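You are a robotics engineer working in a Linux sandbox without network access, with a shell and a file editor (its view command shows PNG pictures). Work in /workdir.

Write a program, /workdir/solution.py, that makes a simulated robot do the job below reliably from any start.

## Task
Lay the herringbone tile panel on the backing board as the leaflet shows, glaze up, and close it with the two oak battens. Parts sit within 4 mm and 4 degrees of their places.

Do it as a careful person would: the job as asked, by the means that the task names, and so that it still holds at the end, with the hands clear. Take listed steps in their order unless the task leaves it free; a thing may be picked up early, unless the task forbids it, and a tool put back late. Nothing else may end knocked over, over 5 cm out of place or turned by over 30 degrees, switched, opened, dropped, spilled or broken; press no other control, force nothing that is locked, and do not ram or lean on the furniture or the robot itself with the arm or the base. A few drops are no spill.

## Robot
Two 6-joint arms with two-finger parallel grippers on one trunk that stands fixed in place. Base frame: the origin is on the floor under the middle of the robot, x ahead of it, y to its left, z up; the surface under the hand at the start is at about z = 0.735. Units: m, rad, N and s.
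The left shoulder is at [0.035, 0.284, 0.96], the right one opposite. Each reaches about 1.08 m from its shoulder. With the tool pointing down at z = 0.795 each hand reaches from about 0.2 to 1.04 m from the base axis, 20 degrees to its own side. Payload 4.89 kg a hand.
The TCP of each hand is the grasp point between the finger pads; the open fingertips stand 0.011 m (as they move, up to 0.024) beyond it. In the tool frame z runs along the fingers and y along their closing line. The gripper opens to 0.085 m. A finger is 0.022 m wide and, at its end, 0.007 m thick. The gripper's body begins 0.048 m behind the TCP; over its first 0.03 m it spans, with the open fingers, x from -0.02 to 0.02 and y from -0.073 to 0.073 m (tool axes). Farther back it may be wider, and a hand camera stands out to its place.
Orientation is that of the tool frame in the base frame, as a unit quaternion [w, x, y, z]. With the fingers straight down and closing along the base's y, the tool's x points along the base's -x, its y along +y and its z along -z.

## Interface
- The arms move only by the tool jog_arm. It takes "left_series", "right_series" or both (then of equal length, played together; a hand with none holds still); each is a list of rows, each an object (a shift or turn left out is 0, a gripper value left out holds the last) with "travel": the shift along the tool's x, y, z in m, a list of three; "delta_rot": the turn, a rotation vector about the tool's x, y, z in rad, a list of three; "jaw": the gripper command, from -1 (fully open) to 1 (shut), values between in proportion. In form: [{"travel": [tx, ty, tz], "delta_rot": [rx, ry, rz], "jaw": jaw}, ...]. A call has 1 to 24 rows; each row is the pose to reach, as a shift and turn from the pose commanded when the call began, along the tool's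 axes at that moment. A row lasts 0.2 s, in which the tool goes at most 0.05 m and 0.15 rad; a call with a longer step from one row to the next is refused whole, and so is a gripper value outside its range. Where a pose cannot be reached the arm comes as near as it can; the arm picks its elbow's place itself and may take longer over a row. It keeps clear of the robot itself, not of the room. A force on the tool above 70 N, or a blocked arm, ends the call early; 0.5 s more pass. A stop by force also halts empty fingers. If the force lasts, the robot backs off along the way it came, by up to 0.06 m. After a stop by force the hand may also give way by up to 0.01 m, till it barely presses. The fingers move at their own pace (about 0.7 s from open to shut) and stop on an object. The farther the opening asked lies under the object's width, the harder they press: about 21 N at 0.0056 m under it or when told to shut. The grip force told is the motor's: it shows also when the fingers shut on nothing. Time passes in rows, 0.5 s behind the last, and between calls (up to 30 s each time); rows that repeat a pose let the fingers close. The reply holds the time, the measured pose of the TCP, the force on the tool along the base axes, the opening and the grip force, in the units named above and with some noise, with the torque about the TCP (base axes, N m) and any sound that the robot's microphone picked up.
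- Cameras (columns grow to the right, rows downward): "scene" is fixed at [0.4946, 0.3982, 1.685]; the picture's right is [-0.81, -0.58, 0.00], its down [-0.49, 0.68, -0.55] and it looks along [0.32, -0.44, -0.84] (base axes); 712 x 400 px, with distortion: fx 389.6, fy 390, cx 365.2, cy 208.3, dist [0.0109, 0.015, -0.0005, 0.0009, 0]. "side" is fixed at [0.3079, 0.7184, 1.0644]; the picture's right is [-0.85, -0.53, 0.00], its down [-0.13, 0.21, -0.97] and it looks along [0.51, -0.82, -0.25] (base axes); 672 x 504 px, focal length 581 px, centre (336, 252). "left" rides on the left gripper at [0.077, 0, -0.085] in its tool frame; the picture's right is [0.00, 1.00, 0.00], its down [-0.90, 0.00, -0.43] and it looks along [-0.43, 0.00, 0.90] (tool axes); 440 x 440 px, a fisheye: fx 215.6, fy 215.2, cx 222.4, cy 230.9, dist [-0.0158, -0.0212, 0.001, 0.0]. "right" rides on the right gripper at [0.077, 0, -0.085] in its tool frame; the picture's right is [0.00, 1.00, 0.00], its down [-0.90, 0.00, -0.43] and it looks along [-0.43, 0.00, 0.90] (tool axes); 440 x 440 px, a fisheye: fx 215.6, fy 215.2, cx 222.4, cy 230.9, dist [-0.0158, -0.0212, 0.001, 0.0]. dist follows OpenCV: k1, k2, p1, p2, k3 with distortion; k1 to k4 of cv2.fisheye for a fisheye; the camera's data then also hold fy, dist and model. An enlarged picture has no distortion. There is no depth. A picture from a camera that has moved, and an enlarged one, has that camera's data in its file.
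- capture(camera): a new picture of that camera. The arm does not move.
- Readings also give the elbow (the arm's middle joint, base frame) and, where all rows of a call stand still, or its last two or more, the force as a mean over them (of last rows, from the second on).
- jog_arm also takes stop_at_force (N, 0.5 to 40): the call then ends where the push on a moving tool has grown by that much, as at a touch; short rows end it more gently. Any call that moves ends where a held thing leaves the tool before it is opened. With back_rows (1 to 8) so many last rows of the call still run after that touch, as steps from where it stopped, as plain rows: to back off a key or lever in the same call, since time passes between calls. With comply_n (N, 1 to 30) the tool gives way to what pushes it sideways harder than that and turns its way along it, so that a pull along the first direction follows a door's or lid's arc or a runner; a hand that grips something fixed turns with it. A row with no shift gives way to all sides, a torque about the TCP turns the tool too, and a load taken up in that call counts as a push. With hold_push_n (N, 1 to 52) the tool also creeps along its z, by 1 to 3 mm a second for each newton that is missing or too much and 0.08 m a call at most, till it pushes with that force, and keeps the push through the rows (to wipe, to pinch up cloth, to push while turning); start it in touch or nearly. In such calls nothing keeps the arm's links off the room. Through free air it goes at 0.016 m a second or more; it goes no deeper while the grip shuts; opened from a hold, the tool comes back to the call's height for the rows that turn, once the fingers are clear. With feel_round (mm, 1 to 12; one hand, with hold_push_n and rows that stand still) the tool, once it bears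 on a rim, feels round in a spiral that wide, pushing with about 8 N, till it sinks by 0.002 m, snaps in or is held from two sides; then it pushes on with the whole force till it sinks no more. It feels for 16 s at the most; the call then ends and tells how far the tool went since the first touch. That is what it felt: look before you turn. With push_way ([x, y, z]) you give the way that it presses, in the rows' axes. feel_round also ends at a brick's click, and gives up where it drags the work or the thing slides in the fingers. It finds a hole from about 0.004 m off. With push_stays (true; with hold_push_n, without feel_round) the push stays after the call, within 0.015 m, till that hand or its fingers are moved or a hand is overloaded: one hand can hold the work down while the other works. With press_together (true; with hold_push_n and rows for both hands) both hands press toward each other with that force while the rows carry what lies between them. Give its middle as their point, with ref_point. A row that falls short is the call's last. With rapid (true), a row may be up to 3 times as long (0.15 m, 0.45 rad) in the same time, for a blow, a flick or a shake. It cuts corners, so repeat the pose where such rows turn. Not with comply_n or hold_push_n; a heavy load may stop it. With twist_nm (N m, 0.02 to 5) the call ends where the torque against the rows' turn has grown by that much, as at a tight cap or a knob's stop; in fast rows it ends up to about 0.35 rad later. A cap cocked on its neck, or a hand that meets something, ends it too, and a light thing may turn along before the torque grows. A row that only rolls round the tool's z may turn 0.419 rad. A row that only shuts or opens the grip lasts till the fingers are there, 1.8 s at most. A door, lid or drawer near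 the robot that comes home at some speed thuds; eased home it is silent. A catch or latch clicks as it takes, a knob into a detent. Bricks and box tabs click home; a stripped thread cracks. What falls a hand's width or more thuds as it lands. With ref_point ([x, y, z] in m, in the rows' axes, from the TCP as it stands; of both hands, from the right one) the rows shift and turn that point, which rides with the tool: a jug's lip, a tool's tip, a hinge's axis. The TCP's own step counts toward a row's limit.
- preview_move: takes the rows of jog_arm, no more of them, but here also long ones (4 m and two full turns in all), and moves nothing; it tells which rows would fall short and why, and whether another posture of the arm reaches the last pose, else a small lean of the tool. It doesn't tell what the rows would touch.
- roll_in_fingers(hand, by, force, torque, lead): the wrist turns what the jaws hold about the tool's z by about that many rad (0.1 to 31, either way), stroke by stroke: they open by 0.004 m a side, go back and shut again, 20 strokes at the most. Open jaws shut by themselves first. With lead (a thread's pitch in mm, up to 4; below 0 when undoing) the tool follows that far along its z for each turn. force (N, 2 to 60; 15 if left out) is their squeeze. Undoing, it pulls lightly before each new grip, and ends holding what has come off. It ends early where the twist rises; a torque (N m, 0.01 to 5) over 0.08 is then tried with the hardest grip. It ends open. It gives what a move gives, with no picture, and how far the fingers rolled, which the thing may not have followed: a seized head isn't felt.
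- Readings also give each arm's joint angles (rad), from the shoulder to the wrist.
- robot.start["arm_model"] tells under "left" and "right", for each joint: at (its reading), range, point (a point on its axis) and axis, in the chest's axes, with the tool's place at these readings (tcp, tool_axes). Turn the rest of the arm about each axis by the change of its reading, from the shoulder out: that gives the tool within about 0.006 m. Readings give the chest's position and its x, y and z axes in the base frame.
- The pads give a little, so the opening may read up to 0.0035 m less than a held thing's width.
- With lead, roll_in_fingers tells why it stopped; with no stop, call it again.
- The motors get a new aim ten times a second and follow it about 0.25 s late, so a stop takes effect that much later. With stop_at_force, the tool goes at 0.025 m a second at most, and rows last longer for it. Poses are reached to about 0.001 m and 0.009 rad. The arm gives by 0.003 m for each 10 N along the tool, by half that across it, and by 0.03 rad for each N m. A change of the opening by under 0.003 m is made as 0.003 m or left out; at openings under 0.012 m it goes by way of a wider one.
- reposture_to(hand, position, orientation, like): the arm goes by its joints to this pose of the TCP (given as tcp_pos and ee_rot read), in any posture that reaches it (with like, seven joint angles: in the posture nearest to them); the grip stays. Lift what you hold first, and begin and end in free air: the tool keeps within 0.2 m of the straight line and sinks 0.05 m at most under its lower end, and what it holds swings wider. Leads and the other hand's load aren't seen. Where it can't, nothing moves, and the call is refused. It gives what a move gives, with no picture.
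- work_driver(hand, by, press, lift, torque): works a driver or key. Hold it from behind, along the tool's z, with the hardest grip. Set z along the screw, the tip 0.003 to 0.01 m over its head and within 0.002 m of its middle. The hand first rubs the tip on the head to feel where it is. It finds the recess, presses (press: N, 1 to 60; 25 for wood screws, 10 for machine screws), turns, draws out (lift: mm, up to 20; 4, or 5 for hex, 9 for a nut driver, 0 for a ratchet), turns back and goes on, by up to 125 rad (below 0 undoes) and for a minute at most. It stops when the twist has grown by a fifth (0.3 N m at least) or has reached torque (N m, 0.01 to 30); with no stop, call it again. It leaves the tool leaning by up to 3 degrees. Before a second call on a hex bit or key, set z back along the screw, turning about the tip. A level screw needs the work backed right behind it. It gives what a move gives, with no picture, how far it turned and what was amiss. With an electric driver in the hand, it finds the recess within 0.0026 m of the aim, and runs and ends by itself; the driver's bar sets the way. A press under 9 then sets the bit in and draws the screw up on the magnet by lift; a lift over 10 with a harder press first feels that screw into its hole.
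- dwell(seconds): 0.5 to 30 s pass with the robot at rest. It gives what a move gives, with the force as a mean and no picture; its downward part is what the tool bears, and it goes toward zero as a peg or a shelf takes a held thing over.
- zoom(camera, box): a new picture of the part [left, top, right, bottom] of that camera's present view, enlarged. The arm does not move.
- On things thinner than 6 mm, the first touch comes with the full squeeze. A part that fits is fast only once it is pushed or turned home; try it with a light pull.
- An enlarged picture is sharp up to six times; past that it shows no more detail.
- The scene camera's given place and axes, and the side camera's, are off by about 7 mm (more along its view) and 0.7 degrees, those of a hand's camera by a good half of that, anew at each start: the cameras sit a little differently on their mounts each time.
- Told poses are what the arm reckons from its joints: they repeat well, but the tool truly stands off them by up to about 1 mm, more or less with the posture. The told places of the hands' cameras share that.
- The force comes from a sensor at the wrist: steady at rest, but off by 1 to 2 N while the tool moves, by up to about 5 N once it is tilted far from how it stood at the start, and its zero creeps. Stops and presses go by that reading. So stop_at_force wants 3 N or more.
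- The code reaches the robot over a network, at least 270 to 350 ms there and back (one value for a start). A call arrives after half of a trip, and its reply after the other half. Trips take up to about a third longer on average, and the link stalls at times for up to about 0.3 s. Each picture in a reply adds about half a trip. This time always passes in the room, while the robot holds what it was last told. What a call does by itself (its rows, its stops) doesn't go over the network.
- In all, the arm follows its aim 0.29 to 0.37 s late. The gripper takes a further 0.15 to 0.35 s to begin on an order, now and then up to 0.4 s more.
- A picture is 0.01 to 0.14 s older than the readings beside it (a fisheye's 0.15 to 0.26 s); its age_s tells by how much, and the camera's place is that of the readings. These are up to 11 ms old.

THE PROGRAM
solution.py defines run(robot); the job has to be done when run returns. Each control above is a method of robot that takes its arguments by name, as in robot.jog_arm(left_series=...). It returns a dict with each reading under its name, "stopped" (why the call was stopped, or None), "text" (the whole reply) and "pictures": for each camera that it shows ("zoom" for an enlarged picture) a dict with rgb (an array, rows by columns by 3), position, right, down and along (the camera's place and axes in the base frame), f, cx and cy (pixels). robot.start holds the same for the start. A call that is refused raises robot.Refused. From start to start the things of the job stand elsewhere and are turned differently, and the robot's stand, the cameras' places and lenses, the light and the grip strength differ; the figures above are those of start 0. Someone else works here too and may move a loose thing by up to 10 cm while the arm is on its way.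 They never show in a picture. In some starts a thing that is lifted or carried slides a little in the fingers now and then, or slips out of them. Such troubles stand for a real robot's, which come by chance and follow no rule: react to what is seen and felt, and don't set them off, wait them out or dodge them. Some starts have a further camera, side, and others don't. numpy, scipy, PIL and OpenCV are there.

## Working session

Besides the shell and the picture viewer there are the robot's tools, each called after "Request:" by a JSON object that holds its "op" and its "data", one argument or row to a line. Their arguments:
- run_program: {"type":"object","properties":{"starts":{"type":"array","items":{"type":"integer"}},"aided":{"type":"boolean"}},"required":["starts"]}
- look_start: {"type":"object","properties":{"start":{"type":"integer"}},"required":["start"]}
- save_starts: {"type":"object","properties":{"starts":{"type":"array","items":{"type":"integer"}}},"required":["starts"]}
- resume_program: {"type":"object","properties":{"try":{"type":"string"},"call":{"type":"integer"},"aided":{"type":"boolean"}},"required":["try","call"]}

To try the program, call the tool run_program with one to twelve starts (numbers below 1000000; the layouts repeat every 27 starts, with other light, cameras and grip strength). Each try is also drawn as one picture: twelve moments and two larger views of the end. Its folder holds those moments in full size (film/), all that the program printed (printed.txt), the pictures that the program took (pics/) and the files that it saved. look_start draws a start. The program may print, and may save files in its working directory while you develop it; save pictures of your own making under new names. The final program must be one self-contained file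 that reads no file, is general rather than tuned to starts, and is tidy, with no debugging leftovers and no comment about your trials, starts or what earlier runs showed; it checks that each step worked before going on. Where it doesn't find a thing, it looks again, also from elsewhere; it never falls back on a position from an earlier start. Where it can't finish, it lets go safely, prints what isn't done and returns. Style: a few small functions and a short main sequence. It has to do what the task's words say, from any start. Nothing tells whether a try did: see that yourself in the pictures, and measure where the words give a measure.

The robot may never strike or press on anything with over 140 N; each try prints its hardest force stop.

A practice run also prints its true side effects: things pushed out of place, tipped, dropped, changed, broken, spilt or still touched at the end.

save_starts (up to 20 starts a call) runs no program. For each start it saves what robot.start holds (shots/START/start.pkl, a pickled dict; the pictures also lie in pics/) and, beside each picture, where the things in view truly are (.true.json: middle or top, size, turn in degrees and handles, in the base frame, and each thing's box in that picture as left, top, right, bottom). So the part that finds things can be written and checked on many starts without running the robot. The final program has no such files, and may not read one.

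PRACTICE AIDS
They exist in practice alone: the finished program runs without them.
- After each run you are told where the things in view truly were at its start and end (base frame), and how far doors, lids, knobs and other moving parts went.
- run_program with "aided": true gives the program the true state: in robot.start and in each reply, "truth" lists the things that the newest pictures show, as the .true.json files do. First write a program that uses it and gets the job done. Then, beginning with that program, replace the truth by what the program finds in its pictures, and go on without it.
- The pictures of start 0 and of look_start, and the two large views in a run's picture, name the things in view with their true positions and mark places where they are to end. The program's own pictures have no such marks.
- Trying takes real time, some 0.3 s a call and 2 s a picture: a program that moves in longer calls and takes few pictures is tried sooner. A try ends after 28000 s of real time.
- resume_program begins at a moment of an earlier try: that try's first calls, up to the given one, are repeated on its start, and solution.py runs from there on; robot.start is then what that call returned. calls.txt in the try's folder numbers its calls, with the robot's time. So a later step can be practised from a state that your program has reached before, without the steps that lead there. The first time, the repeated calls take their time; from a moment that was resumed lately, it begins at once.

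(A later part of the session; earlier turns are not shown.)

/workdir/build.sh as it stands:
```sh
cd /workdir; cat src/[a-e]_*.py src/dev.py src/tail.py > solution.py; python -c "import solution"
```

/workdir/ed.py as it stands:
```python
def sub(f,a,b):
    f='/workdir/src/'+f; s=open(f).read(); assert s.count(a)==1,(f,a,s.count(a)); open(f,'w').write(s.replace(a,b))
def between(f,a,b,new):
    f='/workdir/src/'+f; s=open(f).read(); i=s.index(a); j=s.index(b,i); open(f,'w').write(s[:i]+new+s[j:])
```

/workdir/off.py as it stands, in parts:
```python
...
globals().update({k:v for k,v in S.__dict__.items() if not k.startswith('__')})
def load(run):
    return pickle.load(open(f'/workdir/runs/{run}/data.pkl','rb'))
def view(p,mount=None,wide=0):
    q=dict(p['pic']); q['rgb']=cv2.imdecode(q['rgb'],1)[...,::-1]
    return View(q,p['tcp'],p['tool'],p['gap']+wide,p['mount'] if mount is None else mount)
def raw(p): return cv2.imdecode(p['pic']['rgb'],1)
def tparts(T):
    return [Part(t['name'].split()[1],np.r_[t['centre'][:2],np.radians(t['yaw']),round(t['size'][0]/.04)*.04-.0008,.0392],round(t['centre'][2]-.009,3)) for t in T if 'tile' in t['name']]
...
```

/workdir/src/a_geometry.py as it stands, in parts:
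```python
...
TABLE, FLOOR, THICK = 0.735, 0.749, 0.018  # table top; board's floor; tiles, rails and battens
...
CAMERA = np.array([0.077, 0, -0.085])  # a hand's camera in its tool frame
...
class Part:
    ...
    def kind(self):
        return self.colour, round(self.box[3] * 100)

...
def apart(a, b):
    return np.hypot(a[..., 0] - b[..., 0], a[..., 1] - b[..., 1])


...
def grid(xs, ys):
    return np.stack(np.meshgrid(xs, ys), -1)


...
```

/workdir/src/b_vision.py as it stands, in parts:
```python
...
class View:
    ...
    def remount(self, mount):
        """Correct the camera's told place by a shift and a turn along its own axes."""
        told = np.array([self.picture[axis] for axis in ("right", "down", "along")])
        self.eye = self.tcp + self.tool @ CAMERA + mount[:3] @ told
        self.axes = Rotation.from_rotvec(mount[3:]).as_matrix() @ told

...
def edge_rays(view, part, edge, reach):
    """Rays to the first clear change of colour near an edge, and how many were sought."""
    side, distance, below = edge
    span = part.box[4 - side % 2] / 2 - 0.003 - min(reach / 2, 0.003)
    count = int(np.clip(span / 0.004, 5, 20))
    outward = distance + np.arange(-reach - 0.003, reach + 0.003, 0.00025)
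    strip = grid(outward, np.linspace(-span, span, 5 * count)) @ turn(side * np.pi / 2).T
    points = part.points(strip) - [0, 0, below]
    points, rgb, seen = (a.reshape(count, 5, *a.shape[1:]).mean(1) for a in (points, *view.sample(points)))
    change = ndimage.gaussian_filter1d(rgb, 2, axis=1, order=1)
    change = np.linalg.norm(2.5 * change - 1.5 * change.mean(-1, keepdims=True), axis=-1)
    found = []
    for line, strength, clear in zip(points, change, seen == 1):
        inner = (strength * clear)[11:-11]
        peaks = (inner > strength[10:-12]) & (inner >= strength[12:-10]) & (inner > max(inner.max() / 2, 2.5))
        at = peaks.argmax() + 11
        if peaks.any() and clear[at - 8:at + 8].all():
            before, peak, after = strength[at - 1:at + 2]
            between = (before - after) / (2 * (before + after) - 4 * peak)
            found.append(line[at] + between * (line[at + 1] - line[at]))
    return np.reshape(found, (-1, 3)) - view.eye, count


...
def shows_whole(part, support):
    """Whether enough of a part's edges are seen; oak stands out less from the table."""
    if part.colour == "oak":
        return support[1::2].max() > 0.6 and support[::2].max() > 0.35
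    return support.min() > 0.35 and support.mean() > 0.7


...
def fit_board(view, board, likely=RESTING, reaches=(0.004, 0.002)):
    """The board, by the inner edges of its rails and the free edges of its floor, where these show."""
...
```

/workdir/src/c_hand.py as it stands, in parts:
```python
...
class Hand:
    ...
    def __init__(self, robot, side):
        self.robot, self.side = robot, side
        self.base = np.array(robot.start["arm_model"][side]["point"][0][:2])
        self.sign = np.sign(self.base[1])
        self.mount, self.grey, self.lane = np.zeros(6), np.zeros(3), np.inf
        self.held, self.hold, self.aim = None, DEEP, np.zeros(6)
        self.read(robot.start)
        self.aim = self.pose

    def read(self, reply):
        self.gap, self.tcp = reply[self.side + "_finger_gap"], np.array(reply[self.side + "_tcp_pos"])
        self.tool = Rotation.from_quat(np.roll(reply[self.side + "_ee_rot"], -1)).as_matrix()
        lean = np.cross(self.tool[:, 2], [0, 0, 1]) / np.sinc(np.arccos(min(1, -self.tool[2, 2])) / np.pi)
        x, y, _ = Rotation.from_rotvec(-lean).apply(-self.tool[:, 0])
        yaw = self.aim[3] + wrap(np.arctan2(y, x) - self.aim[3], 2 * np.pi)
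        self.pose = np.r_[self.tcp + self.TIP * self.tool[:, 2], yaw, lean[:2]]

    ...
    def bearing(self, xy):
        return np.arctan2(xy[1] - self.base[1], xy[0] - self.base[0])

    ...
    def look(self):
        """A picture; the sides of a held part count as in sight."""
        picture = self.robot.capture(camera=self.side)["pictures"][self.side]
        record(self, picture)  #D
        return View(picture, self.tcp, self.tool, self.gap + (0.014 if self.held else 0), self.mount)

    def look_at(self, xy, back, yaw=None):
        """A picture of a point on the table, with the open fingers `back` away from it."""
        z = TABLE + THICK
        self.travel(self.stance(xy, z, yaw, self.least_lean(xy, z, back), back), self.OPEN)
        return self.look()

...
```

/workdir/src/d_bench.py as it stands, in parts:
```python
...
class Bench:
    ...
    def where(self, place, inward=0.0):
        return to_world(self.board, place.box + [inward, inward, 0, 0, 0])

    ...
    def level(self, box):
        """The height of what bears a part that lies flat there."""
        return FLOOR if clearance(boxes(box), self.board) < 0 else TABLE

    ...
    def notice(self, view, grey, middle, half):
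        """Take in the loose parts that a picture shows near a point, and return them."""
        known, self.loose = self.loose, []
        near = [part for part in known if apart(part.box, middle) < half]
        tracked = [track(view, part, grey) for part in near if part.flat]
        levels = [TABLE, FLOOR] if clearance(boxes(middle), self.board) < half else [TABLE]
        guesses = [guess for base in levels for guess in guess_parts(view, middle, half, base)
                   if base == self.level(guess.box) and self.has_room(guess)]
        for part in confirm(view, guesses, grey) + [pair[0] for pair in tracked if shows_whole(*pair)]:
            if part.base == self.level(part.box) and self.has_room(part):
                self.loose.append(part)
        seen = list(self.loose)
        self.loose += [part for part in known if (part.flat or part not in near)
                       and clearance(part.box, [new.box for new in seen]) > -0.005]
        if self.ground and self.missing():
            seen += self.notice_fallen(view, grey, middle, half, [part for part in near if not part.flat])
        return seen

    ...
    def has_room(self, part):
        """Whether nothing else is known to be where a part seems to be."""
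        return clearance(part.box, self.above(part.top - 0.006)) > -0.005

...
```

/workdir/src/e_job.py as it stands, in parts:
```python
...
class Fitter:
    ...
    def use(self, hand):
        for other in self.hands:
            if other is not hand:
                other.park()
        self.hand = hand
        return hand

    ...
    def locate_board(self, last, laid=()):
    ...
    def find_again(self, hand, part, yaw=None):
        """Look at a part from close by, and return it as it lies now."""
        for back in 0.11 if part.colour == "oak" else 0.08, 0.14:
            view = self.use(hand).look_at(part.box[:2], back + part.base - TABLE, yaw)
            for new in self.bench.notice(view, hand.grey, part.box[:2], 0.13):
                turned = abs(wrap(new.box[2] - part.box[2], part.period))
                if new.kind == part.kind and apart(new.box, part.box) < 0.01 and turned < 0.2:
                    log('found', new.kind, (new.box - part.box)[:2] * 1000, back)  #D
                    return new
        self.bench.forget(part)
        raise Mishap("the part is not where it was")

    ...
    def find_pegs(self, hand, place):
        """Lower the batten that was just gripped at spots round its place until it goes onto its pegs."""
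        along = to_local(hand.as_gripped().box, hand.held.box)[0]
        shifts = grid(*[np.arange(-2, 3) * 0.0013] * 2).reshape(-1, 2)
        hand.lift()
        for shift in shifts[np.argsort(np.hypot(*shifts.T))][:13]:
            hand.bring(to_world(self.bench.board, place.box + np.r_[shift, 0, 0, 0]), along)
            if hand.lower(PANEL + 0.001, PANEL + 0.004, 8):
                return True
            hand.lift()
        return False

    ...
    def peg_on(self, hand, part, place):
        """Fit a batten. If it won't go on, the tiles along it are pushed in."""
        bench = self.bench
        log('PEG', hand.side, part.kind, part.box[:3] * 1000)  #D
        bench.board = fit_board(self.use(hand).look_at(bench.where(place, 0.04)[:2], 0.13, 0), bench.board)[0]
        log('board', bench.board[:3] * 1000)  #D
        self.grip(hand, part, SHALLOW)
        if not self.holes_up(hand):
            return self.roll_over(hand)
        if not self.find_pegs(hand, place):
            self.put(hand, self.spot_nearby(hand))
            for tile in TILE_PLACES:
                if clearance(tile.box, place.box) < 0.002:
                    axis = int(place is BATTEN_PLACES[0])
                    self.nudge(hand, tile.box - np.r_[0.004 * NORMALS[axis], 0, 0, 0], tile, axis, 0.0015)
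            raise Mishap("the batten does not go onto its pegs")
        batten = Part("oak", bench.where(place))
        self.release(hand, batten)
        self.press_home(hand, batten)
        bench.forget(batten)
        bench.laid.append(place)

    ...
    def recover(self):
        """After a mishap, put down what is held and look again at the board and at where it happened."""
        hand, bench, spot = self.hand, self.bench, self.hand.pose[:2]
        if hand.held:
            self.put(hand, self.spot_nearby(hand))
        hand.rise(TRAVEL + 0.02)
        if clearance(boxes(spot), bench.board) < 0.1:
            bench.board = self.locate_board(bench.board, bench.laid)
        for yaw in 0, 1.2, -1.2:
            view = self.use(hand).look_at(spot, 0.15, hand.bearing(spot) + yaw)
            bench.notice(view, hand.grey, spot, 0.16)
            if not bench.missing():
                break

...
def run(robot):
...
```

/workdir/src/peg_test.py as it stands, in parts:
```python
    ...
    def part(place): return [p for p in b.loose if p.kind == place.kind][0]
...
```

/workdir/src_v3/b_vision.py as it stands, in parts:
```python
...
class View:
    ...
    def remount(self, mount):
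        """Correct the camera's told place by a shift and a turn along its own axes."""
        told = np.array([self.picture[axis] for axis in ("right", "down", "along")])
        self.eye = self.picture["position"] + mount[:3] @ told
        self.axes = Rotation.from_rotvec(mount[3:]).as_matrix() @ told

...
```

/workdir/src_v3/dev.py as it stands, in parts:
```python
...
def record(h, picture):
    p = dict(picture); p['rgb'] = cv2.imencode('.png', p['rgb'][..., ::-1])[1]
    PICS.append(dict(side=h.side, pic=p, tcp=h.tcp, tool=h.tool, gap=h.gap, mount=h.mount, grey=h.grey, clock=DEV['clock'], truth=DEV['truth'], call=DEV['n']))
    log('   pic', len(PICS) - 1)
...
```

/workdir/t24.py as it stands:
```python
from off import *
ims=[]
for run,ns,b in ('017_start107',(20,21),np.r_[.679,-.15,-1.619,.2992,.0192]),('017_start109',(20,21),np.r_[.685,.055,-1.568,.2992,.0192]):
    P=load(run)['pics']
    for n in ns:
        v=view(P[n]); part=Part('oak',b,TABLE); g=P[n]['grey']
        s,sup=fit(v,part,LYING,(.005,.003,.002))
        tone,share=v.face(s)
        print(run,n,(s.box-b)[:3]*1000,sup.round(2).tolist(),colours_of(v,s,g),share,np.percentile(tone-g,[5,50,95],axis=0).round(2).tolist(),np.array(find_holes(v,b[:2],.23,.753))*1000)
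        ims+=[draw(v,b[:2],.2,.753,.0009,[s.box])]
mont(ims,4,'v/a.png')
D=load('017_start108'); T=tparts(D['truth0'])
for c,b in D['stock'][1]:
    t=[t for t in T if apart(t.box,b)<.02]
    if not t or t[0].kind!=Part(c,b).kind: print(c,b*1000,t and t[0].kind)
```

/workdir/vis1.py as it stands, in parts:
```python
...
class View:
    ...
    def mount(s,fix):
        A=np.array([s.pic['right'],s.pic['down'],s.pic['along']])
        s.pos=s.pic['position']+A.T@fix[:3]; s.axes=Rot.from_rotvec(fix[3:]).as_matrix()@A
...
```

```bash
cd /workdir; python - <<'E'
from ed import *
sub('b_vision.py','''    for line, strength, clear in zip(points, change, seen == 1):
        inner = (strength * clear)[11:-11]
        peaks = (inner > strength[10:-12]) & (inner >= strength[12:-10]) & (inner > max(inner.max() / 2, 2.5))
''','''    for line, strength, clear, faint in zip(points, change, seen == 1, rgb.mean((1, 2)).clip(60, 150) / 60):
        inner = (strength * clear)[11:-11]
        peaks = (inner > strength[10:-12]) & (inner >= strength[12:-10]) & (inner > max(inner.max() / 2, faint))
''')
sub('b_vision.py','return support[1::2].max() > 0.6 and support[::2].max() > 0.35','return support[1::2].mean() > 0.4 and support[::2].max() > 0.35')
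sub('b_vision.py','self.eye = self.tcp + self.tool @ CAMERA + mount[:3] @ told','self.eye = self.picture["position"] + mount[:3] @ told')
sub('c_hand.py','''        """A picture; the sides of a held part count as in sight."""
        picture = self.robot.capture(camera=self.side)["pictures"][self.side]
        record(self, picture)  #D
''','''        """A picture, placed to agree with the hand's own readings. The sides of a held part count as in sight."""
        picture = self.robot.capture(camera=self.side)["pictures"][self.side]
        self.skews.append(picture["position"] - self.tcp - self.tool @ CAMERA)
        picture = {**picture, "position": picture["position"] - np.mean(self.skews, 0)}
        record(self, picture)  #D
''')
sub('c_hand.py','self.mount, self.grey, self.lane = np.zeros(6), np.zeros(3), np.inf','self.mount, self.skews, self.grey, self.lane = np.zeros(6), [], np.zeros(3), np.inf')
sub('d_bench.py','''            if part.base == self.level(part.box) and self.has_room(part):
                self.loose.append(part)
''','''            if any(old.kind == ("green", part.kind[1]) and apart(old.box, part.box) < 0.006 for old in known):
                part.colour = "green"  # glare whitens a green tile, but nothing makes a cream one look green
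            if part.base == self.level(part.box) and self.has_room(part):
                self.loose.append(part)
''')
sub('e_job.py','''        for back in 0.11 if part.colour == "oak" else 0.08, 0.14:
            view = self.use(hand).look_at(part.box[:2], back + part.base - TABLE, yaw)
''','''        bearing = hand.bearing(part.box)
        for back, facing in (0.11 if part.colour == "oak" else 0.08, yaw), (0.14, bearing), (0.12, bearing + 0.9):
            view = self.use(hand).look_at(part.box[:2], back + part.base - TABLE, facing)
''')
sub('e_job.py','''        shifts = grid(*[np.arange(-2, 3) * 0.0013] * 2).reshape(-1, 2)
''','''        shifts = grid(*[np.arange(-2, 3) * 0.0015] * 2).reshape(-1, 2)
''')
sub('e_job.py','[:13]:','[:21]:')
sub('e_job.py','''        bench.board = fit_board(self.use(hand).look_at(bench.where(place, 0.04)[:2], 0.13, 0), bench.board)[0]
''','''        bench.board = self.locate_board(bench.board, bench.laid)
''')
s=open('off.py').read()
s=s.replace("""def load(run):
    return pickle.load(open(f'/workdir/runs/{run}/data.pkl','rb'))""","""def load(run):
    D=pickle.load(open(f'/workdir/runs/{run}/data.pkl','rb'))
    if int(run[:3])<18:
        for side in 'left','right':
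            P=[p for p in D['pics'] if p['side']==side]; d=np.mean([p['pic']['position']-p['tcp']-p['tool']@CAMERA for p in P] or [0],0)
            for p in P: p['pic']['position']=p['pic']['position']-d
    return D""")
open('off.py','w').write(s)
E
python t24.py | cut -c1-90 | grep 017
python t4.py 014_start100 014_start102 016_start104 016_start105 016_start106 > /tmp/a.txt & python t4.py 017_start107 017_start108 017_start109 010_start1 010_start4; wait; cat /tmp/a.txt
```

```text
017_start107 20 [-0.4  0.1 -4. ] [1.0, 1.0, 1.0, 1.0] ['oak'] 1.0 [[-0.68, 0.28, -0.41], [
017_start107 21 [-0.2  0.3 -3.2] [1.0, 1.0, 1.0, 1.0] ['oak'] 1.0 [[-0.57, 0.28, -0.38], [
017_start109 20 [-0.2  0.2  1.2] [0.8, 1.0, 1.0, 1.0] ['oak'] 1.0 [[-0.6, 0.26, -0.33], [-
017_start109 21 [-0.4  0.   0.7] [1.0, 0.9, 1.0, 0.9] ['oak'] 1.0 [[-0.58, 0.26, -0.32], [
017_start107 [ 849.7 -146.8  -11. ] [ 849.7 -144.7   -1.8] 19 Counter() 16 err [-0.2 -0.3] [0.5 0.5] [1.4 1.2] 49s
017_start108 [842.4 -95.8  -5.3] [849.2 -94.3  -0.2] 19 Counter() 16 err [-0.2 -0.1] [0.7 0.4] [1.8 0.6] 47s
017_start109 [846.1  56.1  -1. ] [849.2  54.8   0.8] 19 Counter() 16 err [-0.  -0.2] [0.4 0.5] [0.7 0.9] 45s
010_start1 [845.9  50.7   0.1] [849.8  56.1  -0.1] 19 Counter() 16 err [-0.1 -0.2] [0.5 0.3] [1.3 0.8] 38s
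010_start4 [843.3 -45.8  -1.8] [851.  -43.8  -2.1] 19 Counter() 16 err [0.4 0.3] [0.6 0.6] [1.3 1.5] 37s
014_start100 [848.8 -49.3   6.6] [849.1 -44.5   1.6] 19 Counter() 16 err [-0.2 -0.7] [0.3 0.3] [0.7 1.5] 48s
014_start102 [ 851.  -143.4    0.9] [ 849.6 -145.8   -2.4] 19 Counter() 16 err [ 0.4 -0.5] [0.6 0.5] [1.3 1.4] 45s
016_start104 [848.5 -46.1   2. ] [848.6 -46.1  -1.8] 19 Counter() 16 err [-0.8 -0.9] [0.7 0.5] [2.3 2.1] 44s
016_start105 [ 850.8 -149.    -3.1] [ 849.8 -143.2   -0.1] 19 Counter() 16 err [-0.3  0.3] [0.3 0.8] [0.9 1.6] 47s
016_start106 [856.7 -43.    8.7] [849.9 -44.9   0.7] 19 Counter() 16 err [-0.4 -0.3] [0.7 0.4] [1.6 0.9] 47s
```

```bash
cd /workdir
sh build.sh
```

```text
(no output)
```

Request:
{"op": "run_program", "data": {
  "starts": [110,111,112,113,114,115,116,117,118,119,120,121]
}}

```text
start 110: the program ran to its end; ended at 1395 s after 651 calls; force stops 0; side effects: none; picture: runs/018_start110/film.png
truly, at the start (base frame, m): long cream tile middle [0.737, 0.175, 0.744], turned -1.0 degrees; long cream tile middle [0.66, -0.256, 0.744], turned 0.0 degrees; long cream tile middle [0.66, 0.243, 0.744], turned 6.0 degrees; long green tile middle [0.664, -0.354, 0.744], turned -7.0 degrees; long green tile middle [0.692, 0.313, 0.744], turned -4.0 degrees; long green tile middle [0.724, -0.446, 0.744], turned -167.0 degrees; long green tile middle [0.911, 0.156, 0.744], turned 3.0 degrees; short cream tile middle [1.049, -0.312, 0.744], turned 94.0 degrees; short cream tile middle [0.878, 0.249, 0.744], turned -29.0 degrees; short green tile middle [0.813, -0.339, 0.744], turned -11.0 degrees; short green tile middle [0.91, 0.326, 0.744], turned 3.0 degrees; square cream tile middle [0.867, -0.449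, 0.744], turned 20.0 degrees; square cream tile middle [0.961, -0.261, 0.744], turned -104.0 degrees; square cream tile middle [0.769, -0.266, 0.744], turned -89.0 degrees; square cream tile middle [1.075, 0.274, 0.744], turned -32.0 degrees; square green tile middle [0.983, -0.329, 0.744], turned 5.0 degrees
truly, at the end (base frame, m): long cream tile middle [0.891, -0.083, 0.758], turned 0.0 degrees; long cream tile middle [0.851, -0.044, 0.758], turned 0.0 degrees; long cream tile middle [0.81, -0.003, 0.758], turned 0.0 degrees; long green tile middle [0.931, -0.004, 0.758], turned -90.0 degrees; long green tile middle [0.891, 0.036, 0.758], turned -90.0 degrees; long green tile middle [0.812, -0.124, 0.758], turned -90.0 degrees; long green tile middle [0.771, -0.084, 0.758], turned 91.0 degrees; short cream tile middle [0.911, -0.124, 0.758], turned 0.0 degrees; short cream tile middle [0.792, 0.036, 0.758], turned 0.0 degrees; short green tile middle [0.852, 0.056, 0.758], turned -90.0 degrees; short green tile middle [0.852, -0.144, 0.758], turned -89.0 degrees; square cream tile middle [0.771, 0.076, 0.758], turned 0.0 degrees; square cream tile middle [0.931, -0.164, 0.758], turned -180.0 degrees; square cream tile middle [0.931, 0.076, 0.758], turned 0.0 degrees; square cream tile middle [0.771, -0.164, 0.758], turned 0.0 degrees; square green tile middle [0.812, 0.076, 0.758], turned 0.0 degrees
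Counter({' the fingers did not get the part': 1, ' the part slipped out of the fingers': 1})

start 111: the program ran to its end; ended at 1248 s after 583 calls; force stops 0; side effects: none; picture: runs/018_start111/film.png
truly, at the start (base frame, m): long cream tile middle [0.68, 0.117, 0.744], turned -4.0 degrees; long cream tile middle [0.689, -0.316, 0.744], turned -3.0 degrees; long cream tile middle [0.645, 0.193, 0.744], turned -174.0 degrees; long green tile middle [0.702, -0.384, 0.744], turned 2.0 degrees; long green tile middle [0.69, 0.269, 0.744], turned 7.0 degrees; long green tile middle [0.699, -0.464, 0.744], turned -4.0 degrees; long green tile middle [0.862, 0.113, 0.744], turned -168.0 degrees; short cream tile middle [0.84, -0.315, 0.744], turned -8.0 degrees; short cream tile middle [0.796, 0.195, 0.744], turned 10.0 degrees; short green tile middle [0.845, -0.395, 0.744], turned 17.0 degrees; short green tile middle [0.834, 0.261, 0.744], turned -3.0 degrees; square cream tile middle [0.804, -0.469, 0.744], turned -112.0 degrees; square cream tile middle [1.021, -0.407, 0.744], turned 2.0 degrees; square cream tile middle [0.943, -0.421, 0.744], turned -33.0 degrees; square cream tile middle [0.975, 0.186, 0.744], turned -147.0 degrees; square green tile middle [0.937, -0.332, 0.744], turned -47.0 degrees
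truly, at the end (base frame, m): long cream tile middle [0.851, -0.094, 0.758], turned 0.0 degrees; long cream tile middle [0.891, -0.133, 0.758], turned 0.0 degrees; long cream tile middle [0.811, -0.054, 0.758], turned 179.0 degrees; long green tile middle [0.891, -0.014, 0.758], turned 90.0 degrees; long green tile middle [0.811, -0.173, 0.758], turned 90.0 degrees; long green tile middle [0.931, -0.054, 0.758], turned -90.0 degrees; long green tile middle [0.771, -0.133, 0.758], turned -90.0 degrees; short cream tile middle [0.911, -0.173, 0.758], turned 0.0 degrees; short cream tile middle [0.791, -0.014, 0.758], turned 0.0 degrees; short green tile middle [0.851, -0.193, 0.758], turned 90.0 degrees; short green tile middle [0.851, 0.006, 0.758], turned -90.0 degrees; square cream tile middle [0.931, 0.026, 0.758], turned -90.0 degrees; square cream tile middle [0.771, -0.213, 0.758], turned 0.0 degrees; square cream tile middle [0.771, 0.026, 0.758], turned 0.0 degrees; square cream tile middle [0.931, -0.214, 0.758], turned -90.0 degrees; square green tile middle [0.891, -0.213, 0.758], turned 0.0 degrees
Counter()

start 112: the program ran to its end; ended at 1265 s after 604 calls; force stops 0; side effects: none; picture: runs/018_start112/film.png
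truly, at the start (base frame, m): long cream tile middle [0.733, 0.174, 0.744], turned -8.0 degrees; long cream tile middle [0.706, -0.263, 0.744], turned 3.0 degrees; long cream tile middle [0.692, 0.24, 0.744], turned 0.0 degrees; long green tile middle [0.667, -0.336, 0.744], turned 1.0 degrees; long green tile middle [0.689, 0.305, 0.744], turned 4.0 degrees; long green tile middle [0.671, -0.446, 0.744], turned -42.0 degrees; long green tile middle [0.938, 0.17, 0.744], turned -17.0 degrees; short cream tile middle [0.798, -0.388, 0.744], turned -91.0 degrees; short cream tile middle [0.816, 0.243, 0.744], turned 1.0 degrees; short green tile middle [0.991, -0.328, 0.744], turned 136.0 degrees; short green tile middle [0.825, 0.312, 0.744], turned -3.0 degrees; square cream tile middle [0.888, -0.42, 0.744], turned 95.0 degrees; square cream tile middle [0.878, -0.337, 0.744], turned -89.0 degrees; square cream tile middle [0.809, -0.302, 0.744], turned -166.0 degrees; square cream tile middle [0.918, 0.258, 0.744], turned 101.0 degrees; square green tile middle [0.881, -0.256, 0.744], turned -91.0 degrees
truly, at the end (base frame, m): long cream tile middle [0.891, -0.083, 0.758], turned 0.0 degrees; long cream tile middle [0.851, -0.044, 0.758], turned 0.0 degrees; long cream tile middle [0.811, -0.004, 0.758], turned 0.0 degrees; long green tile middle [0.931, -0.004, 0.758], turned 90.0 degrees; long green tile middle [0.891, 0.036, 0.758], turned 90.0 degrees; long green tile middle [0.812, -0.124, 0.758], turned -90.0 degrees; long green tile middle [0.771, -0.084, 0.758], turned -90.0 degrees; short cream tile middle [0.792, 0.036, 0.758], turned 180.0 degrees; short cream tile middle [0.911, -0.122, 0.758], turned 0.0 degrees; short green tile middle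 [0.851, -0.144, 0.758], turned 90.0 degrees; short green tile middle [0.852, 0.056, 0.758], turned -90.0 degrees; square cream tile middle [0.772, -0.164, 0.758], turned 90.0 degrees; square cream tile middle [0.931, -0.163, 0.758], turned 0.0 degrees; square cream tile middle [0.772, 0.076, 0.758], turned -180.0 degrees; square cream tile middle [0.931, 0.076, 0.758], turned -180.0 degrees; square green tile middle [0.812, 0.076, 0.758], turned -90.0 degrees
Counter()

start 113: the program ran to its end; ended at 1314 s after 585 calls; force stops 0; side effects: none; picture: runs/018_start113/film.png
truly, at the start (base frame, m): long cream tile middle [0.676, 0.174, 0.744], turned -5.0 degrees; long cream tile middle [0.752, -0.256, 0.744], turned -15.0 degrees; long cream tile middle [0.694, 0.247, 0.744], turned -5.0 degrees; long green tile middle [0.727, -0.328, 0.744], turned -1.0 degrees; long green tile middle [0.66, 0.312, 0.744], turned -5.0 degrees; long green tile middle [0.657, -0.425, 0.744], turned -96.0 degrees; long green tile middle [0.848, 0.168, 0.744], turned 0.0 degrees; short cream tile middle [0.849, -0.369, 0.744], turned -1.0 degrees; short cream tile middle [0.963, 0.277, 0.744], turned 73.0 degrees; short green tile middle [0.883, -0.262, 0.744], turned 16.0 degrees; short green tile middle [0.868, 0.307, 0.744], turned 0.0 degrees; square cream tile middle [0.813, -0.43, 0.744], turned 171.0 degrees; square cream tile middle [0.891, -0.448, 0.744], turned 135.0 degrees; square cream tile middle [0.988, -0.401, 0.744], turned -174.0 degrees; square cream tile middle [0.808, 0.248, 0.744], turned -179.0 degrees; square green tile middle [0.736, -0.432, 0.744], turned 178.0 degrees
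truly, at the end (base frame, m): long cream tile middle [0.812, -0.003, 0.758], turned 0.0 degrees; long cream tile middle [0.851, -0.043, 0.758], turned 0.0 degrees; long cream tile middle [0.891, -0.083, 0.758], turned 0.0 degrees; long green tile middle [0.811, -0.124, 0.758], turned -90.0 degrees; long green tile middle [0.891, 0.036, 0.758], turned -90.0 degrees; long green tile middle [0.931, -0.004, 0.758], turned -90.0 degrees; long green tile middle [0.771, -0.083, 0.758], turned -91.0 degrees; short cream tile middle [0.792, 0.036, 0.758], turned 0.0 degrees; short cream tile middle [0.911, -0.124, 0.758], turned 0.0 degrees; short green tile middle [0.852, -0.143, 0.758], turned 90.0 degrees; short green tile middle [0.852, 0.056, 0.758], turned 90.0 degrees; square cream tile middle [0.772, 0.076, 0.758], turned 180.0 degrees; square cream tile middle [0.931, -0.164, 0.758], turned 180.0 degrees; square cream tile middle [0.771, -0.165, 0.758], turned -180.0 degrees; square cream tile middle [0.931, 0.076, 0.758], turned -90.0 degrees; square green tile middle [0.812, 0.076, 0.758], turned 180.0 degrees
Counter()

start 114: the program ran to its end; ended at 1258 s after 577 calls; force stops 0; side effects: none; picture: runs/018_start114/film.png
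truly, at the start (base frame, m): long cream tile middle [0.68, 0.168, 0.744], turned -5.0 degrees; long cream tile middle [0.704, -0.263, 0.744], turned 3.0 degrees; long cream tile middle [0.676, 0.235, 0.744], turned 3.0 degrees; long green tile middle [0.666, -0.332, 0.744], turned -7.0 degrees; long green tile middle [0.695, 0.316, 0.744], turned 10.0 degrees; long green tile middle [0.669, -0.424, 0.744], turned -2.0 degrees; long green tile middle [0.839, 0.168, 0.744], turned 0.0 degrees; short cream tile middle [0.819, -0.258, 0.744], turned 0.0 degrees; short cream tile middle [0.859, 0.233, 0.744], turned 175.0 degrees; short green tile middle [0.831, -0.317, 0.744], turned 5.0 degrees; short green tile middle [0.981, 0.192, 0.744], turned -76.0 degrees; square cream tile middle [0.806, -0.382, 0.744], turned -94.0 degrees; square cream tile middle [0.883, -0.4, 0.744], turned -103.0 degrees; square cream tile middle [1.017, -0.334, 0.744], turned 130.0 degrees; square cream tile middle [1.067, 0.284, 0.744], turned 71.0 degrees; square green tile middle [0.938, -0.27, 0.744], turned -39.0 degrees
truly, at the end (base frame, m): long cream tile middle [0.851, -0.044, 0.758], turned 0.0 degrees; long cream tile middle [0.891, -0.083, 0.758], turned 0.0 degrees; long cream tile middle [0.811, -0.004, 0.758], turned 0.0 degrees; long green tile middle [0.931, -0.004, 0.758], turned -90.0 degrees; long green tile middle [0.892, 0.036, 0.758], turned 90.0 degrees; long green tile middle [0.811, -0.124, 0.758], turned -90.0 degrees; long green tile middle [0.771, -0.084, 0.758], turned -90.0 degrees; short cream tile middle [0.792, 0.036, 0.758], turned 0.0 degrees; short cream tile middle [0.911, -0.124, 0.758], turned -180.0 degrees; short green tile middle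 [0.851, 0.056, 0.758], turned 90.0 degrees; short green tile middle [0.851, -0.144, 0.758], turned -90.0 degrees; square cream tile middle [0.931, 0.076, 0.758], turned 0.0 degrees; square cream tile middle [0.772, 0.076, 0.758], turned -90.0 degrees; square cream tile middle [0.931, -0.163, 0.758], turned 180.0 degrees; square cream tile middle [0.772, -0.163, 0.758], turned 90.0 degrees; square green tile middle [0.892, -0.164, 0.758], turned -90.0 degrees
Counter()

start 115: the program ran to its end; ended at 1669 s after 758 calls; force stops 0; side effects: none; picture: runs/018_start115/film.png
truly, at the start (base frame, m): long cream tile middle [0.67, 0.263, 0.744], turned -1.0 degrees; long cream tile middle [0.662, -0.163, 0.744], turned 11.0 degrees; long cream tile middle [0.687, 0.344, 0.744], turned 176.0 degrees; long green tile middle [0.921, -0.211, 0.744], turned -78.0 degrees; long green tile middle [0.758, 0.413, 0.744], turned 8.0 degrees; long green tile middle [0.638, -0.283, 0.744], turned -111.0 degrees; long green tile middle [0.839, 0.268, 0.744], turned 0.0 degrees; short cream tile middle [0.819, -0.158, 0.744], turned 0.0 degrees; short cream tile middle [0.807, 0.326, 0.744], turned -4.0 degrees; short green tile middle [0.62, -0.08, 0.744], turned 178.0 degrees; short green tile middle [0.867, 0.416, 0.744], turned 81.0 degrees; square cream tile middle [0.825, -0.34, 0.744], turned -117.0 degrees; square cream tile middle [0.936, -0.338, 0.744], turned -34.0 degrees; square cream tile middle [0.825, -0.265, 0.744], turned -147.0 degrees; square cream tile middle [1.074, 0.375, 0.744], turned 150.0 degrees; square green tile middle [0.748, -0.24, 0.744], turned -23.0 degrees
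truly, at the end (base frame, m): long cream tile middle [0.85, 0.057, 0.758], turned -1.0 degrees; long cream tile middle [0.811, 0.097, 0.758], turned 0.0 degrees; long cream tile middle [0.891, 0.017, 0.758], turned 180.0 degrees; long green tile middle [0.771, 0.017, 0.758], turned -90.0 degrees; long green tile middle [0.931, 0.097, 0.758], turned 90.0 degrees; long green tile middle [0.811, -0.023, 0.758], turned -90.0 degrees; long green tile middle [0.891, 0.136, 0.758], turned -90.0 degrees; short cream tile middle [0.91, -0.023, 0.758], turned 0.0 degrees; short cream tile middle [0.792, 0.137, 0.758], turned 0.0 degrees; short green tile middle [0.852, 0.156, 0.758], turned 90.0 degrees; short green tile middle [0.851, -0.044, 0.758], turned 90.0 degrees; square cream tile middle [0.772, 0.177, 0.758], turned -90.0 degrees; square cream tile middle [0.93, -0.063, 0.758], turned -90.0 degrees; square cream tile middle [0.931, 0.176, 0.758], turned 180.0 degrees; square cream tile middle [0.771, -0.063, 0.758], turned -180.0 degrees; square green tile middle [0.812, 0.177, 0.758], turned 0.0 degrees
Counter({' the fingers met something': 10})

start 116: the program ran to its end; ended at 1275 s after 622 calls; force stops 0; side effects: none; picture: runs/018_start116/film.png
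truly, at the start (base frame, m): long cream tile middle [0.677, 0.069, 0.744], turned 0.0 degrees; long cream tile middle [0.733, -0.354, 0.744], turned -11.0 degrees; long cream tile middle [0.702, 0.134, 0.744], turned 4.0 degrees; long green tile middle [0.724, -0.432, 0.744], turned 0.0 degrees; long green tile middle [0.659, 0.226, 0.744], turned 1.0 degrees; long green tile middle [0.614, -0.55, 0.744], turned -110.0 degrees; long green tile middle [0.817, 0.064, 0.744], turned 0.0 degrees; short cream tile middle [0.872, -0.552, 0.744], turned -108.0 degrees; short cream tile middle [0.838, 0.14, 0.744], turned -17.0 degrees; short green tile middle [0.978, -0.463, 0.744], turned 111.0 degrees; short green tile middle [0.844, 0.216, 0.744], turned -3.0 degrees; square cream tile middle [0.789, -0.506, 0.744], turned 19.0 degrees; square cream tile middle [0.62, -0.307, 0.744], turned -29.0 degrees; square cream tile middle [1.02, -0.346, 0.744], turned -156.0 degrees; square cream tile middle [1.003, 0.068, 0.744], turned 52.0 degrees; square green tile middle [0.875, -0.373, 0.744], turned -53.0 degrees
truly, at the end (base frame, m): long cream tile middle [0.812, -0.104, 0.758], turned 0.0 degrees; long cream tile middle [0.891, -0.183, 0.758], turned 0.0 degrees; long cream tile middle [0.851, -0.144, 0.758], turned 0.0 degrees; long green tile middle [0.812, -0.223, 0.758], turned -89.0 degrees; long green tile middle [0.891, -0.064, 0.758], turned 90.0 degrees; long green tile middle [0.931, -0.104, 0.758], turned -90.0 degrees; long green tile middle [0.771, -0.184, 0.758], turned -90.0 degrees; short cream tile middle [0.911, -0.224, 0.758], turned -180.0 degrees; short cream tile middle [0.792, -0.064, 0.758], turned 0.0 degrees; short green tile middle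 [0.852, -0.245, 0.758], turned 91.0 degrees; short green tile middle [0.852, -0.044, 0.758], turned -90.0 degrees; square cream tile middle [0.772, -0.024, 0.758], turned 0.0 degrees; square cream tile middle [0.931, -0.024, 0.758], turned 0.0 degrees; square cream tile middle [0.772, -0.264, 0.758], turned -180.0 degrees; square cream tile middle [0.931, -0.263, 0.758], turned 90.0 degrees; square green tile middle [0.812, -0.024, 0.758], turned -90.0 degrees
Counter()

start 117: the program ran to its end; ended at 1377 s after 657 calls; force stops 0; side effects: none; picture: runs/018_start117/film.png
truly, at the start (base frame, m): long cream tile middle [0.663, 0.167, 0.744], turned -5.0 degrees; long cream tile middle [0.698, -0.262, 0.744], turned 3.0 degrees; long cream tile middle [0.682, 0.243, 0.744], turned -5.0 degrees; long green tile middle [0.69, -0.327, 0.744], turned 0.0 degrees; long green tile middle [0.672, 0.315, 0.744], turned 0.0 degrees; long green tile middle [0.669, -0.443, 0.744], turned -96.0 degrees; long green tile middle [0.837, 0.191, 0.744], turned 13.0 degrees; short cream tile middle [0.811, -0.356, 0.744], turned -139.0 degrees; short cream tile middle [0.994, 0.227, 0.744], turned 87.0 degrees; short green tile middle [0.984, -0.28, 0.744], turned -64.0 degrees; short green tile middle [0.803, 0.293, 0.744], turned 172.0 degrees; square cream tile middle [0.975, -0.367, 0.744], turned 104.0 degrees; square cream tile middle [0.898, -0.375, 0.744], turned -64.0 degrees; square cream tile middle [0.814, -0.271, 0.744], turned 9.0 degrees; square cream tile middle [0.896, 0.279, 0.744], turned -134.0 degrees; square green tile middle [0.864, -0.442, 0.744], turned 81.0 degrees
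truly, at the end (base frame, m): long cream tile middle [0.812, -0.003, 0.758], turned 0.0 degrees; long cream tile middle [0.851, -0.043, 0.758], turned 0.0 degrees; long cream tile middle [0.891, -0.083, 0.758], turned 0.0 degrees; long green tile middle [0.811, -0.124, 0.758], turned -90.0 degrees; long green tile middle [0.892, 0.036, 0.758], turned -90.0 degrees; long green tile middle [0.931, -0.004, 0.758], turned -90.0 degrees; long green tile middle [0.771, -0.084, 0.758], turned 91.0 degrees; short cream tile middle [0.792, 0.036, 0.758], turned 180.0 degrees; short cream tile middle [0.911, -0.124, 0.758], turned -180.0 degrees; short green tile middle [0.851, -0.143, 0.758], turned -90.0 degrees; short green tile middle [0.852, 0.056, 0.758], turned 90.0 degrees; square cream tile middle [0.771, -0.164, 0.758], turned 90.0 degrees; square cream tile middle [0.931, -0.163, 0.758], turned 0.0 degrees; square cream tile middle [0.772, 0.076, 0.758], turned 0.0 degrees; square cream tile middle [0.931, 0.076, 0.758], turned -180.0 degrees; square green tile middle [0.812, 0.076, 0.758], turned 90.0 degrees
Counter({' the part slipped out of the fingers': 1})

start 118: the program ran to its end; ended at 3750 s after 1907 calls; force stops 0; side effects: none; picture: runs/018_start118/film.png
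truly, at the start (base frame, m): long cream tile middle [0.715, 0.112, 0.744], turned 5.0 degrees; long cream tile middle [0.691, -0.297, 0.744], turned -5.0 degrees; long cream tile middle [0.675, 0.191, 0.744], turned -170.0 degrees; long green tile middle [0.688, -0.368, 0.744], turned 4.0 degrees; long green tile middle [0.682, 0.262, 0.744], turned 1.0 degrees; long green tile middle [0.718, -0.474, 0.744], turned 132.0 degrees; long green tile middle [0.882, 0.132, 0.744], turned 0.0 degrees; short cream tile middle [0.813, -0.306, 0.744], turned 5.0 degrees; short cream tile middle [1.011, 0.227, 0.744], turned 166.0 degrees; short green tile middle [0.886, -0.405, 0.744], turned 3.0 degrees; short green tile middle [0.829, 0.229, 0.744], turned -78.0 degrees; square cream tile middle [0.974, -0.336, 0.744], turned 146.0 degrees; square cream tile middle [1.054, -0.32, 0.744], turned 127.0 degrees; square cream tile middle [0.895, -0.329, 0.744], turned -8.0 degrees; square cream tile middle [0.999, 0.13, 0.744], turned 87.0 degrees; square green tile middle [0.866, -0.498, 0.744], turned 38.0 degrees
truly, at the end (base frame, m): long cream tile middle [0.891, -0.133, 0.758], turned 0.0 degrees; long cream tile middle [0.851, -0.094, 0.758], turned 0.0 degrees; long cream tile middle [0.812, -0.054, 0.758], turned 180.0 degrees; long green tile middle [0.931, -0.054, 0.758], turned 90.0 degrees; long green tile middle [0.789, -0.184, 0.766], turned 90.0 degrees; long green tile middle [0.891, -0.014, 0.758], turned 90.0 degrees; long green tile middle [0.882, 0.132, 0.744], turned 0.0 degrees; short cream tile middle [0.793, -0.014, 0.758], turned 0.0 degrees; short cream tile middle [0.911, -0.173, 0.758], turned 180.0 degrees; short green tile middle [0.851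, -0.193, 0.758], turned 90.0 degrees; short green tile middle [0.852, 0.006, 0.758], turned -90.0 degrees; square cream tile middle [0.773, 0.026, 0.758], turned -180.0 degrees; square cream tile middle [0.931, -0.214, 0.758], turned 180.0 degrees; square cream tile middle [0.931, 0.026, 0.758], turned 0.0 degrees; square cream tile middle [0.999, 0.13, 0.744], turned 87.0 degrees; square green tile middle [0.813, 0.026, 0.758], turned 0.0 degrees
Not done, as a part could not be brought to its place. Still to lay: green 12 cm, green 12 cm, cream 4 cm, oak 20 cm, oak 30 cm
Counter({' the part does not go down': 29, ' the tile does not slide home': 6, ' the part is not where it was': 3, ' the fingers met something': 1})

start 119: the program ran to its end; ended at 763 s after 391 calls; force stops 0; side effects: none; picture: runs/018_start119/film.png
truly, at the start (base frame, m): long cream tile middle [0.687, 0.229, 0.744], turned -12.0 degrees; long cream tile middle [0.675, -0.232, 0.744], turned -4.0 degrees; long cream tile middle [0.949, 0.263, 0.744], turned -95.0 degrees; long green tile middle [0.647, -0.394, 0.744], turned 36.0 degrees; long green tile middle [0.73, 0.355, 0.744], turned 1.0 degrees; long green tile middle [0.784, -0.393, 0.744], turned -69.0 degrees; long green tile middle [0.827, 0.213, 0.744], turned 3.0 degrees; short cream tile middle [0.623, -0.119, 0.744], turned -1.0 degrees; short cream tile middle [0.826, 0.29, 0.744], turned -9.0 degrees; short green tile middle [0.829, -0.268, 0.744], turned 2.0 degrees; short green tile middle [0.673, 0.298, 0.744], turned -179.0 degrees; square cream tile middle [0.949, -0.364, 0.744], turned 53.0 degrees; square cream tile middle [0.883, -0.341, 0.744], turned -88.0 degrees; square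 cream tile middle [0.992, -0.245, 0.744], turned 126.0 degrees; square cream tile middle [0.842, 0.373, 0.744], turned -121.0 degrees; square green tile middle [0.914, -0.224, 0.744], turned 44.0 degrees
truly, at the end (base frame, m): long cream tile middle [0.687, 0.229, 0.744], turned -12.0 degrees; long cream tile middle [0.675, -0.232, 0.744], turned -4.0 degrees; long cream tile middle [0.949, 0.263, 0.744], turned -95.0 degrees; long green tile middle [0.647, -0.394, 0.744], turned 36.0 degrees; long green tile middle [0.73, 0.355, 0.744], turned 1.0 degrees; long green tile middle [0.784, -0.393, 0.744], turned -69.0 degrees; long green tile middle [0.827, 0.213, 0.744], turned 3.0 degrees; short cream tile middle [0.623, -0.119, 0.744], turned -1.0 degrees; short cream tile middle [0.826, 0.29, 0.744], turned -9.0 degrees; short green tile middle [0.829, -0.268, 0.744], turned 2.0 degrees; short green tile middle [0.673, 0.298, 0.744], turned -179.0 degrees; square cream tile middle [0.949, -0.364, 0.744], turned 53.0 degrees; square cream tile middle [0.883, -0.341, 0.744], turned -88.0 degrees; square cream tile middle [0.992, -0.245, 0.744], turned 126.0 degrees; square cream tile middle [0.93, 0.126, 0.758], turned 180.0 degrees; square green tile middle [0.914, -0.224, 0.744], turned 44.0 degrees
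Not done, as a part could not be brought to its place. Still to lay: green 12 cm, green 12 cm, green 8 cm, green 4 cm, cream 4 cm, cream 8 cm, cream 12 cm, cream 12 cm, cream 12 cm, cream 8 cm, cream 4 cm, green 4 cm, green 8 cm, green 12 cm, green 12 cm, cream 4 cm, oak 20 cm, oak 30 cm
Counter({' the fingers met something': 30, ' the tile or the board is not where it should be': 1})

start 120: the program ran to its end; ended at 1336 s after 586 calls; force stops 0; side effects: none; picture: runs/018_start120/film.png
truly, at the start (base frame, m): long cream tile middle [0.674, 0.165, 0.744], turned 2.0 degrees; long cream tile middle [0.678, -0.266, 0.744], turned 5.0 degrees; long cream tile middle [0.686, 0.237, 0.744], turned -175.0 degrees; long green tile middle [0.687, -0.359, 0.744], turned -2.0 degrees; long green tile middle [0.691, 0.31, 0.744], turned 11.0 degrees; long green tile middle [0.71, -0.452, 0.744], turned -5.0 degrees; long green tile middle [0.853, 0.174, 0.744], turned -6.0 degrees; short cream tile middle [0.819, -0.258, 0.744], turned 0.0 degrees; short cream tile middle [0.831, 0.244, 0.744], turned 7.0 degrees; short green tile middle [0.835, -0.337, 0.744], turned 7.0 degrees; short green tile middle [0.829, 0.319, 0.744], turned -10.0 degrees; square cream tile middle [0.957, -0.396, 0.744], turned -25.0 degrees; square cream tile middle [1.041, -0.333, 0.744], turned -8.0 degrees; square cream tile middle [0.928, -0.267, 0.744], turned -40.0 degrees; square cream tile middle [0.949, 0.318, 0.744], turned -87.0 degrees; square green tile middle [0.884, -0.433, 0.744], turned 8.0 degrees
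truly, at the end (base frame, m): long cream tile middle [0.81, -0.003, 0.758], turned 0.0 degrees; long cream tile middle [0.851, -0.043, 0.758], turned 0.0 degrees; long cream tile middle [0.891, -0.083, 0.758], turned 180.0 degrees; long green tile middle [0.931, -0.004, 0.758], turned -90.0 degrees; long green tile middle [0.891, 0.036, 0.758], turned 90.0 degrees; long green tile middle [0.812, -0.125, 0.758], turned -89.0 degrees; long green tile middle [0.772, -0.084, 0.758], turned -89.0 degrees; short cream tile middle [0.792, 0.036, 0.758], turned 0.0 degrees; short cream tile middle [0.911, -0.124, 0.758], turned 0.0 degrees; short green tile middle [0.852, -0.144, 0.758], turned 91.0 degrees; short green tile middle [0.851, 0.056, 0.758], turned -90.0 degrees; square cream tile middle [0.931, -0.164, 0.758], turned -90.0 degrees; square cream tile middle [0.771, -0.164, 0.758], turned -90.0 degrees; square cream tile middle [0.772, 0.076, 0.758], turned 0.0 degrees; square cream tile middle [0.931, 0.076, 0.758], turned 0.0 degrees; square green tile middle [0.811, 0.076, 0.758], turned 0.0 degrees
Counter()

start 121: the program ran to its end; ended at 1353 s after 621 calls; force stops 0; side effects: none; picture: runs/018_start121/film.png
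truly, at the start (base frame, m): long cream tile middle [0.686, 0.218, 0.744], turned 6.0 degrees; long cream tile middle [0.688, -0.214, 0.744], turned 3.0 degrees; long cream tile middle [0.693, 0.3, 0.744], turned 14.0 degrees; long green tile middle [0.689, -0.284, 0.744], turned 0.0 degrees; long green tile middle [0.645, 0.374, 0.744], turned -6.0 degrees; long green tile middle [0.66, -0.383, 0.744], turned -114.0 degrees; long green tile middle [0.979, 0.226, 0.744], turned -174.0 degrees; short cream tile middle [0.838, -0.209, 0.744], turned 4.0 degrees; short cream tile middle [1.018, 0.349, 0.744], turned 146.0 degrees; short green tile middle [0.809, -0.269, 0.744], turned -1.0 degrees; short green tile middle [0.804, 0.318, 0.744], turned -104.0 degrees; square cream tile middle [0.989, -0.303, 0.744], turned 57.0 degrees; square cream tile middle [0.893, -0.329, 0.744], turned -17.0 degrees; square cream tile middle [0.949, -0.232, 0.744], turned 86.0 degrees; square cream tile middle [0.813, 0.229, 0.744], turned -107.0 degrees; square green tile middle [0.772, -0.355, 0.744], turned -156.0 degrees
truly, at the end (base frame, m): long cream tile middle [0.811, 0.047, 0.758], turned 0.0 degrees; long cream tile middle [0.851, 0.007, 0.758], turned 0.0 degrees; long cream tile middle [0.891, -0.033, 0.758], turned 0.0 degrees; long green tile middle [0.811, -0.074, 0.758], turned 90.0 degrees; long green tile middle [0.931, 0.046, 0.758], turned -90.0 degrees; long green tile middle [0.891, 0.086, 0.758], turned -90.0 degrees; long green tile middle [0.772, -0.034, 0.758], turned -90.0 degrees; short cream tile middle [0.792, 0.086, 0.758], turned 0.0 degrees; short cream tile middle [0.911, -0.073, 0.758], turned 180.0 degrees; short green tile middle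 [0.851, -0.093, 0.758], turned -90.0 degrees; short green tile middle [0.852, 0.106, 0.758], turned -90.0 degrees; square cream tile middle [0.772, -0.114, 0.758], turned 90.0 degrees; square cream tile middle [0.77, 0.126, 0.758], turned 0.0 degrees; square cream tile middle [0.931, -0.114, 0.758], turned 0.0 degrees; square cream tile middle [0.931, 0.126, 0.758], turned 180.0 degrees; square green tile middle [0.811, 0.126, 0.758], turned -90.0 degrees
Counter({' the part is not where it was': 1})
```

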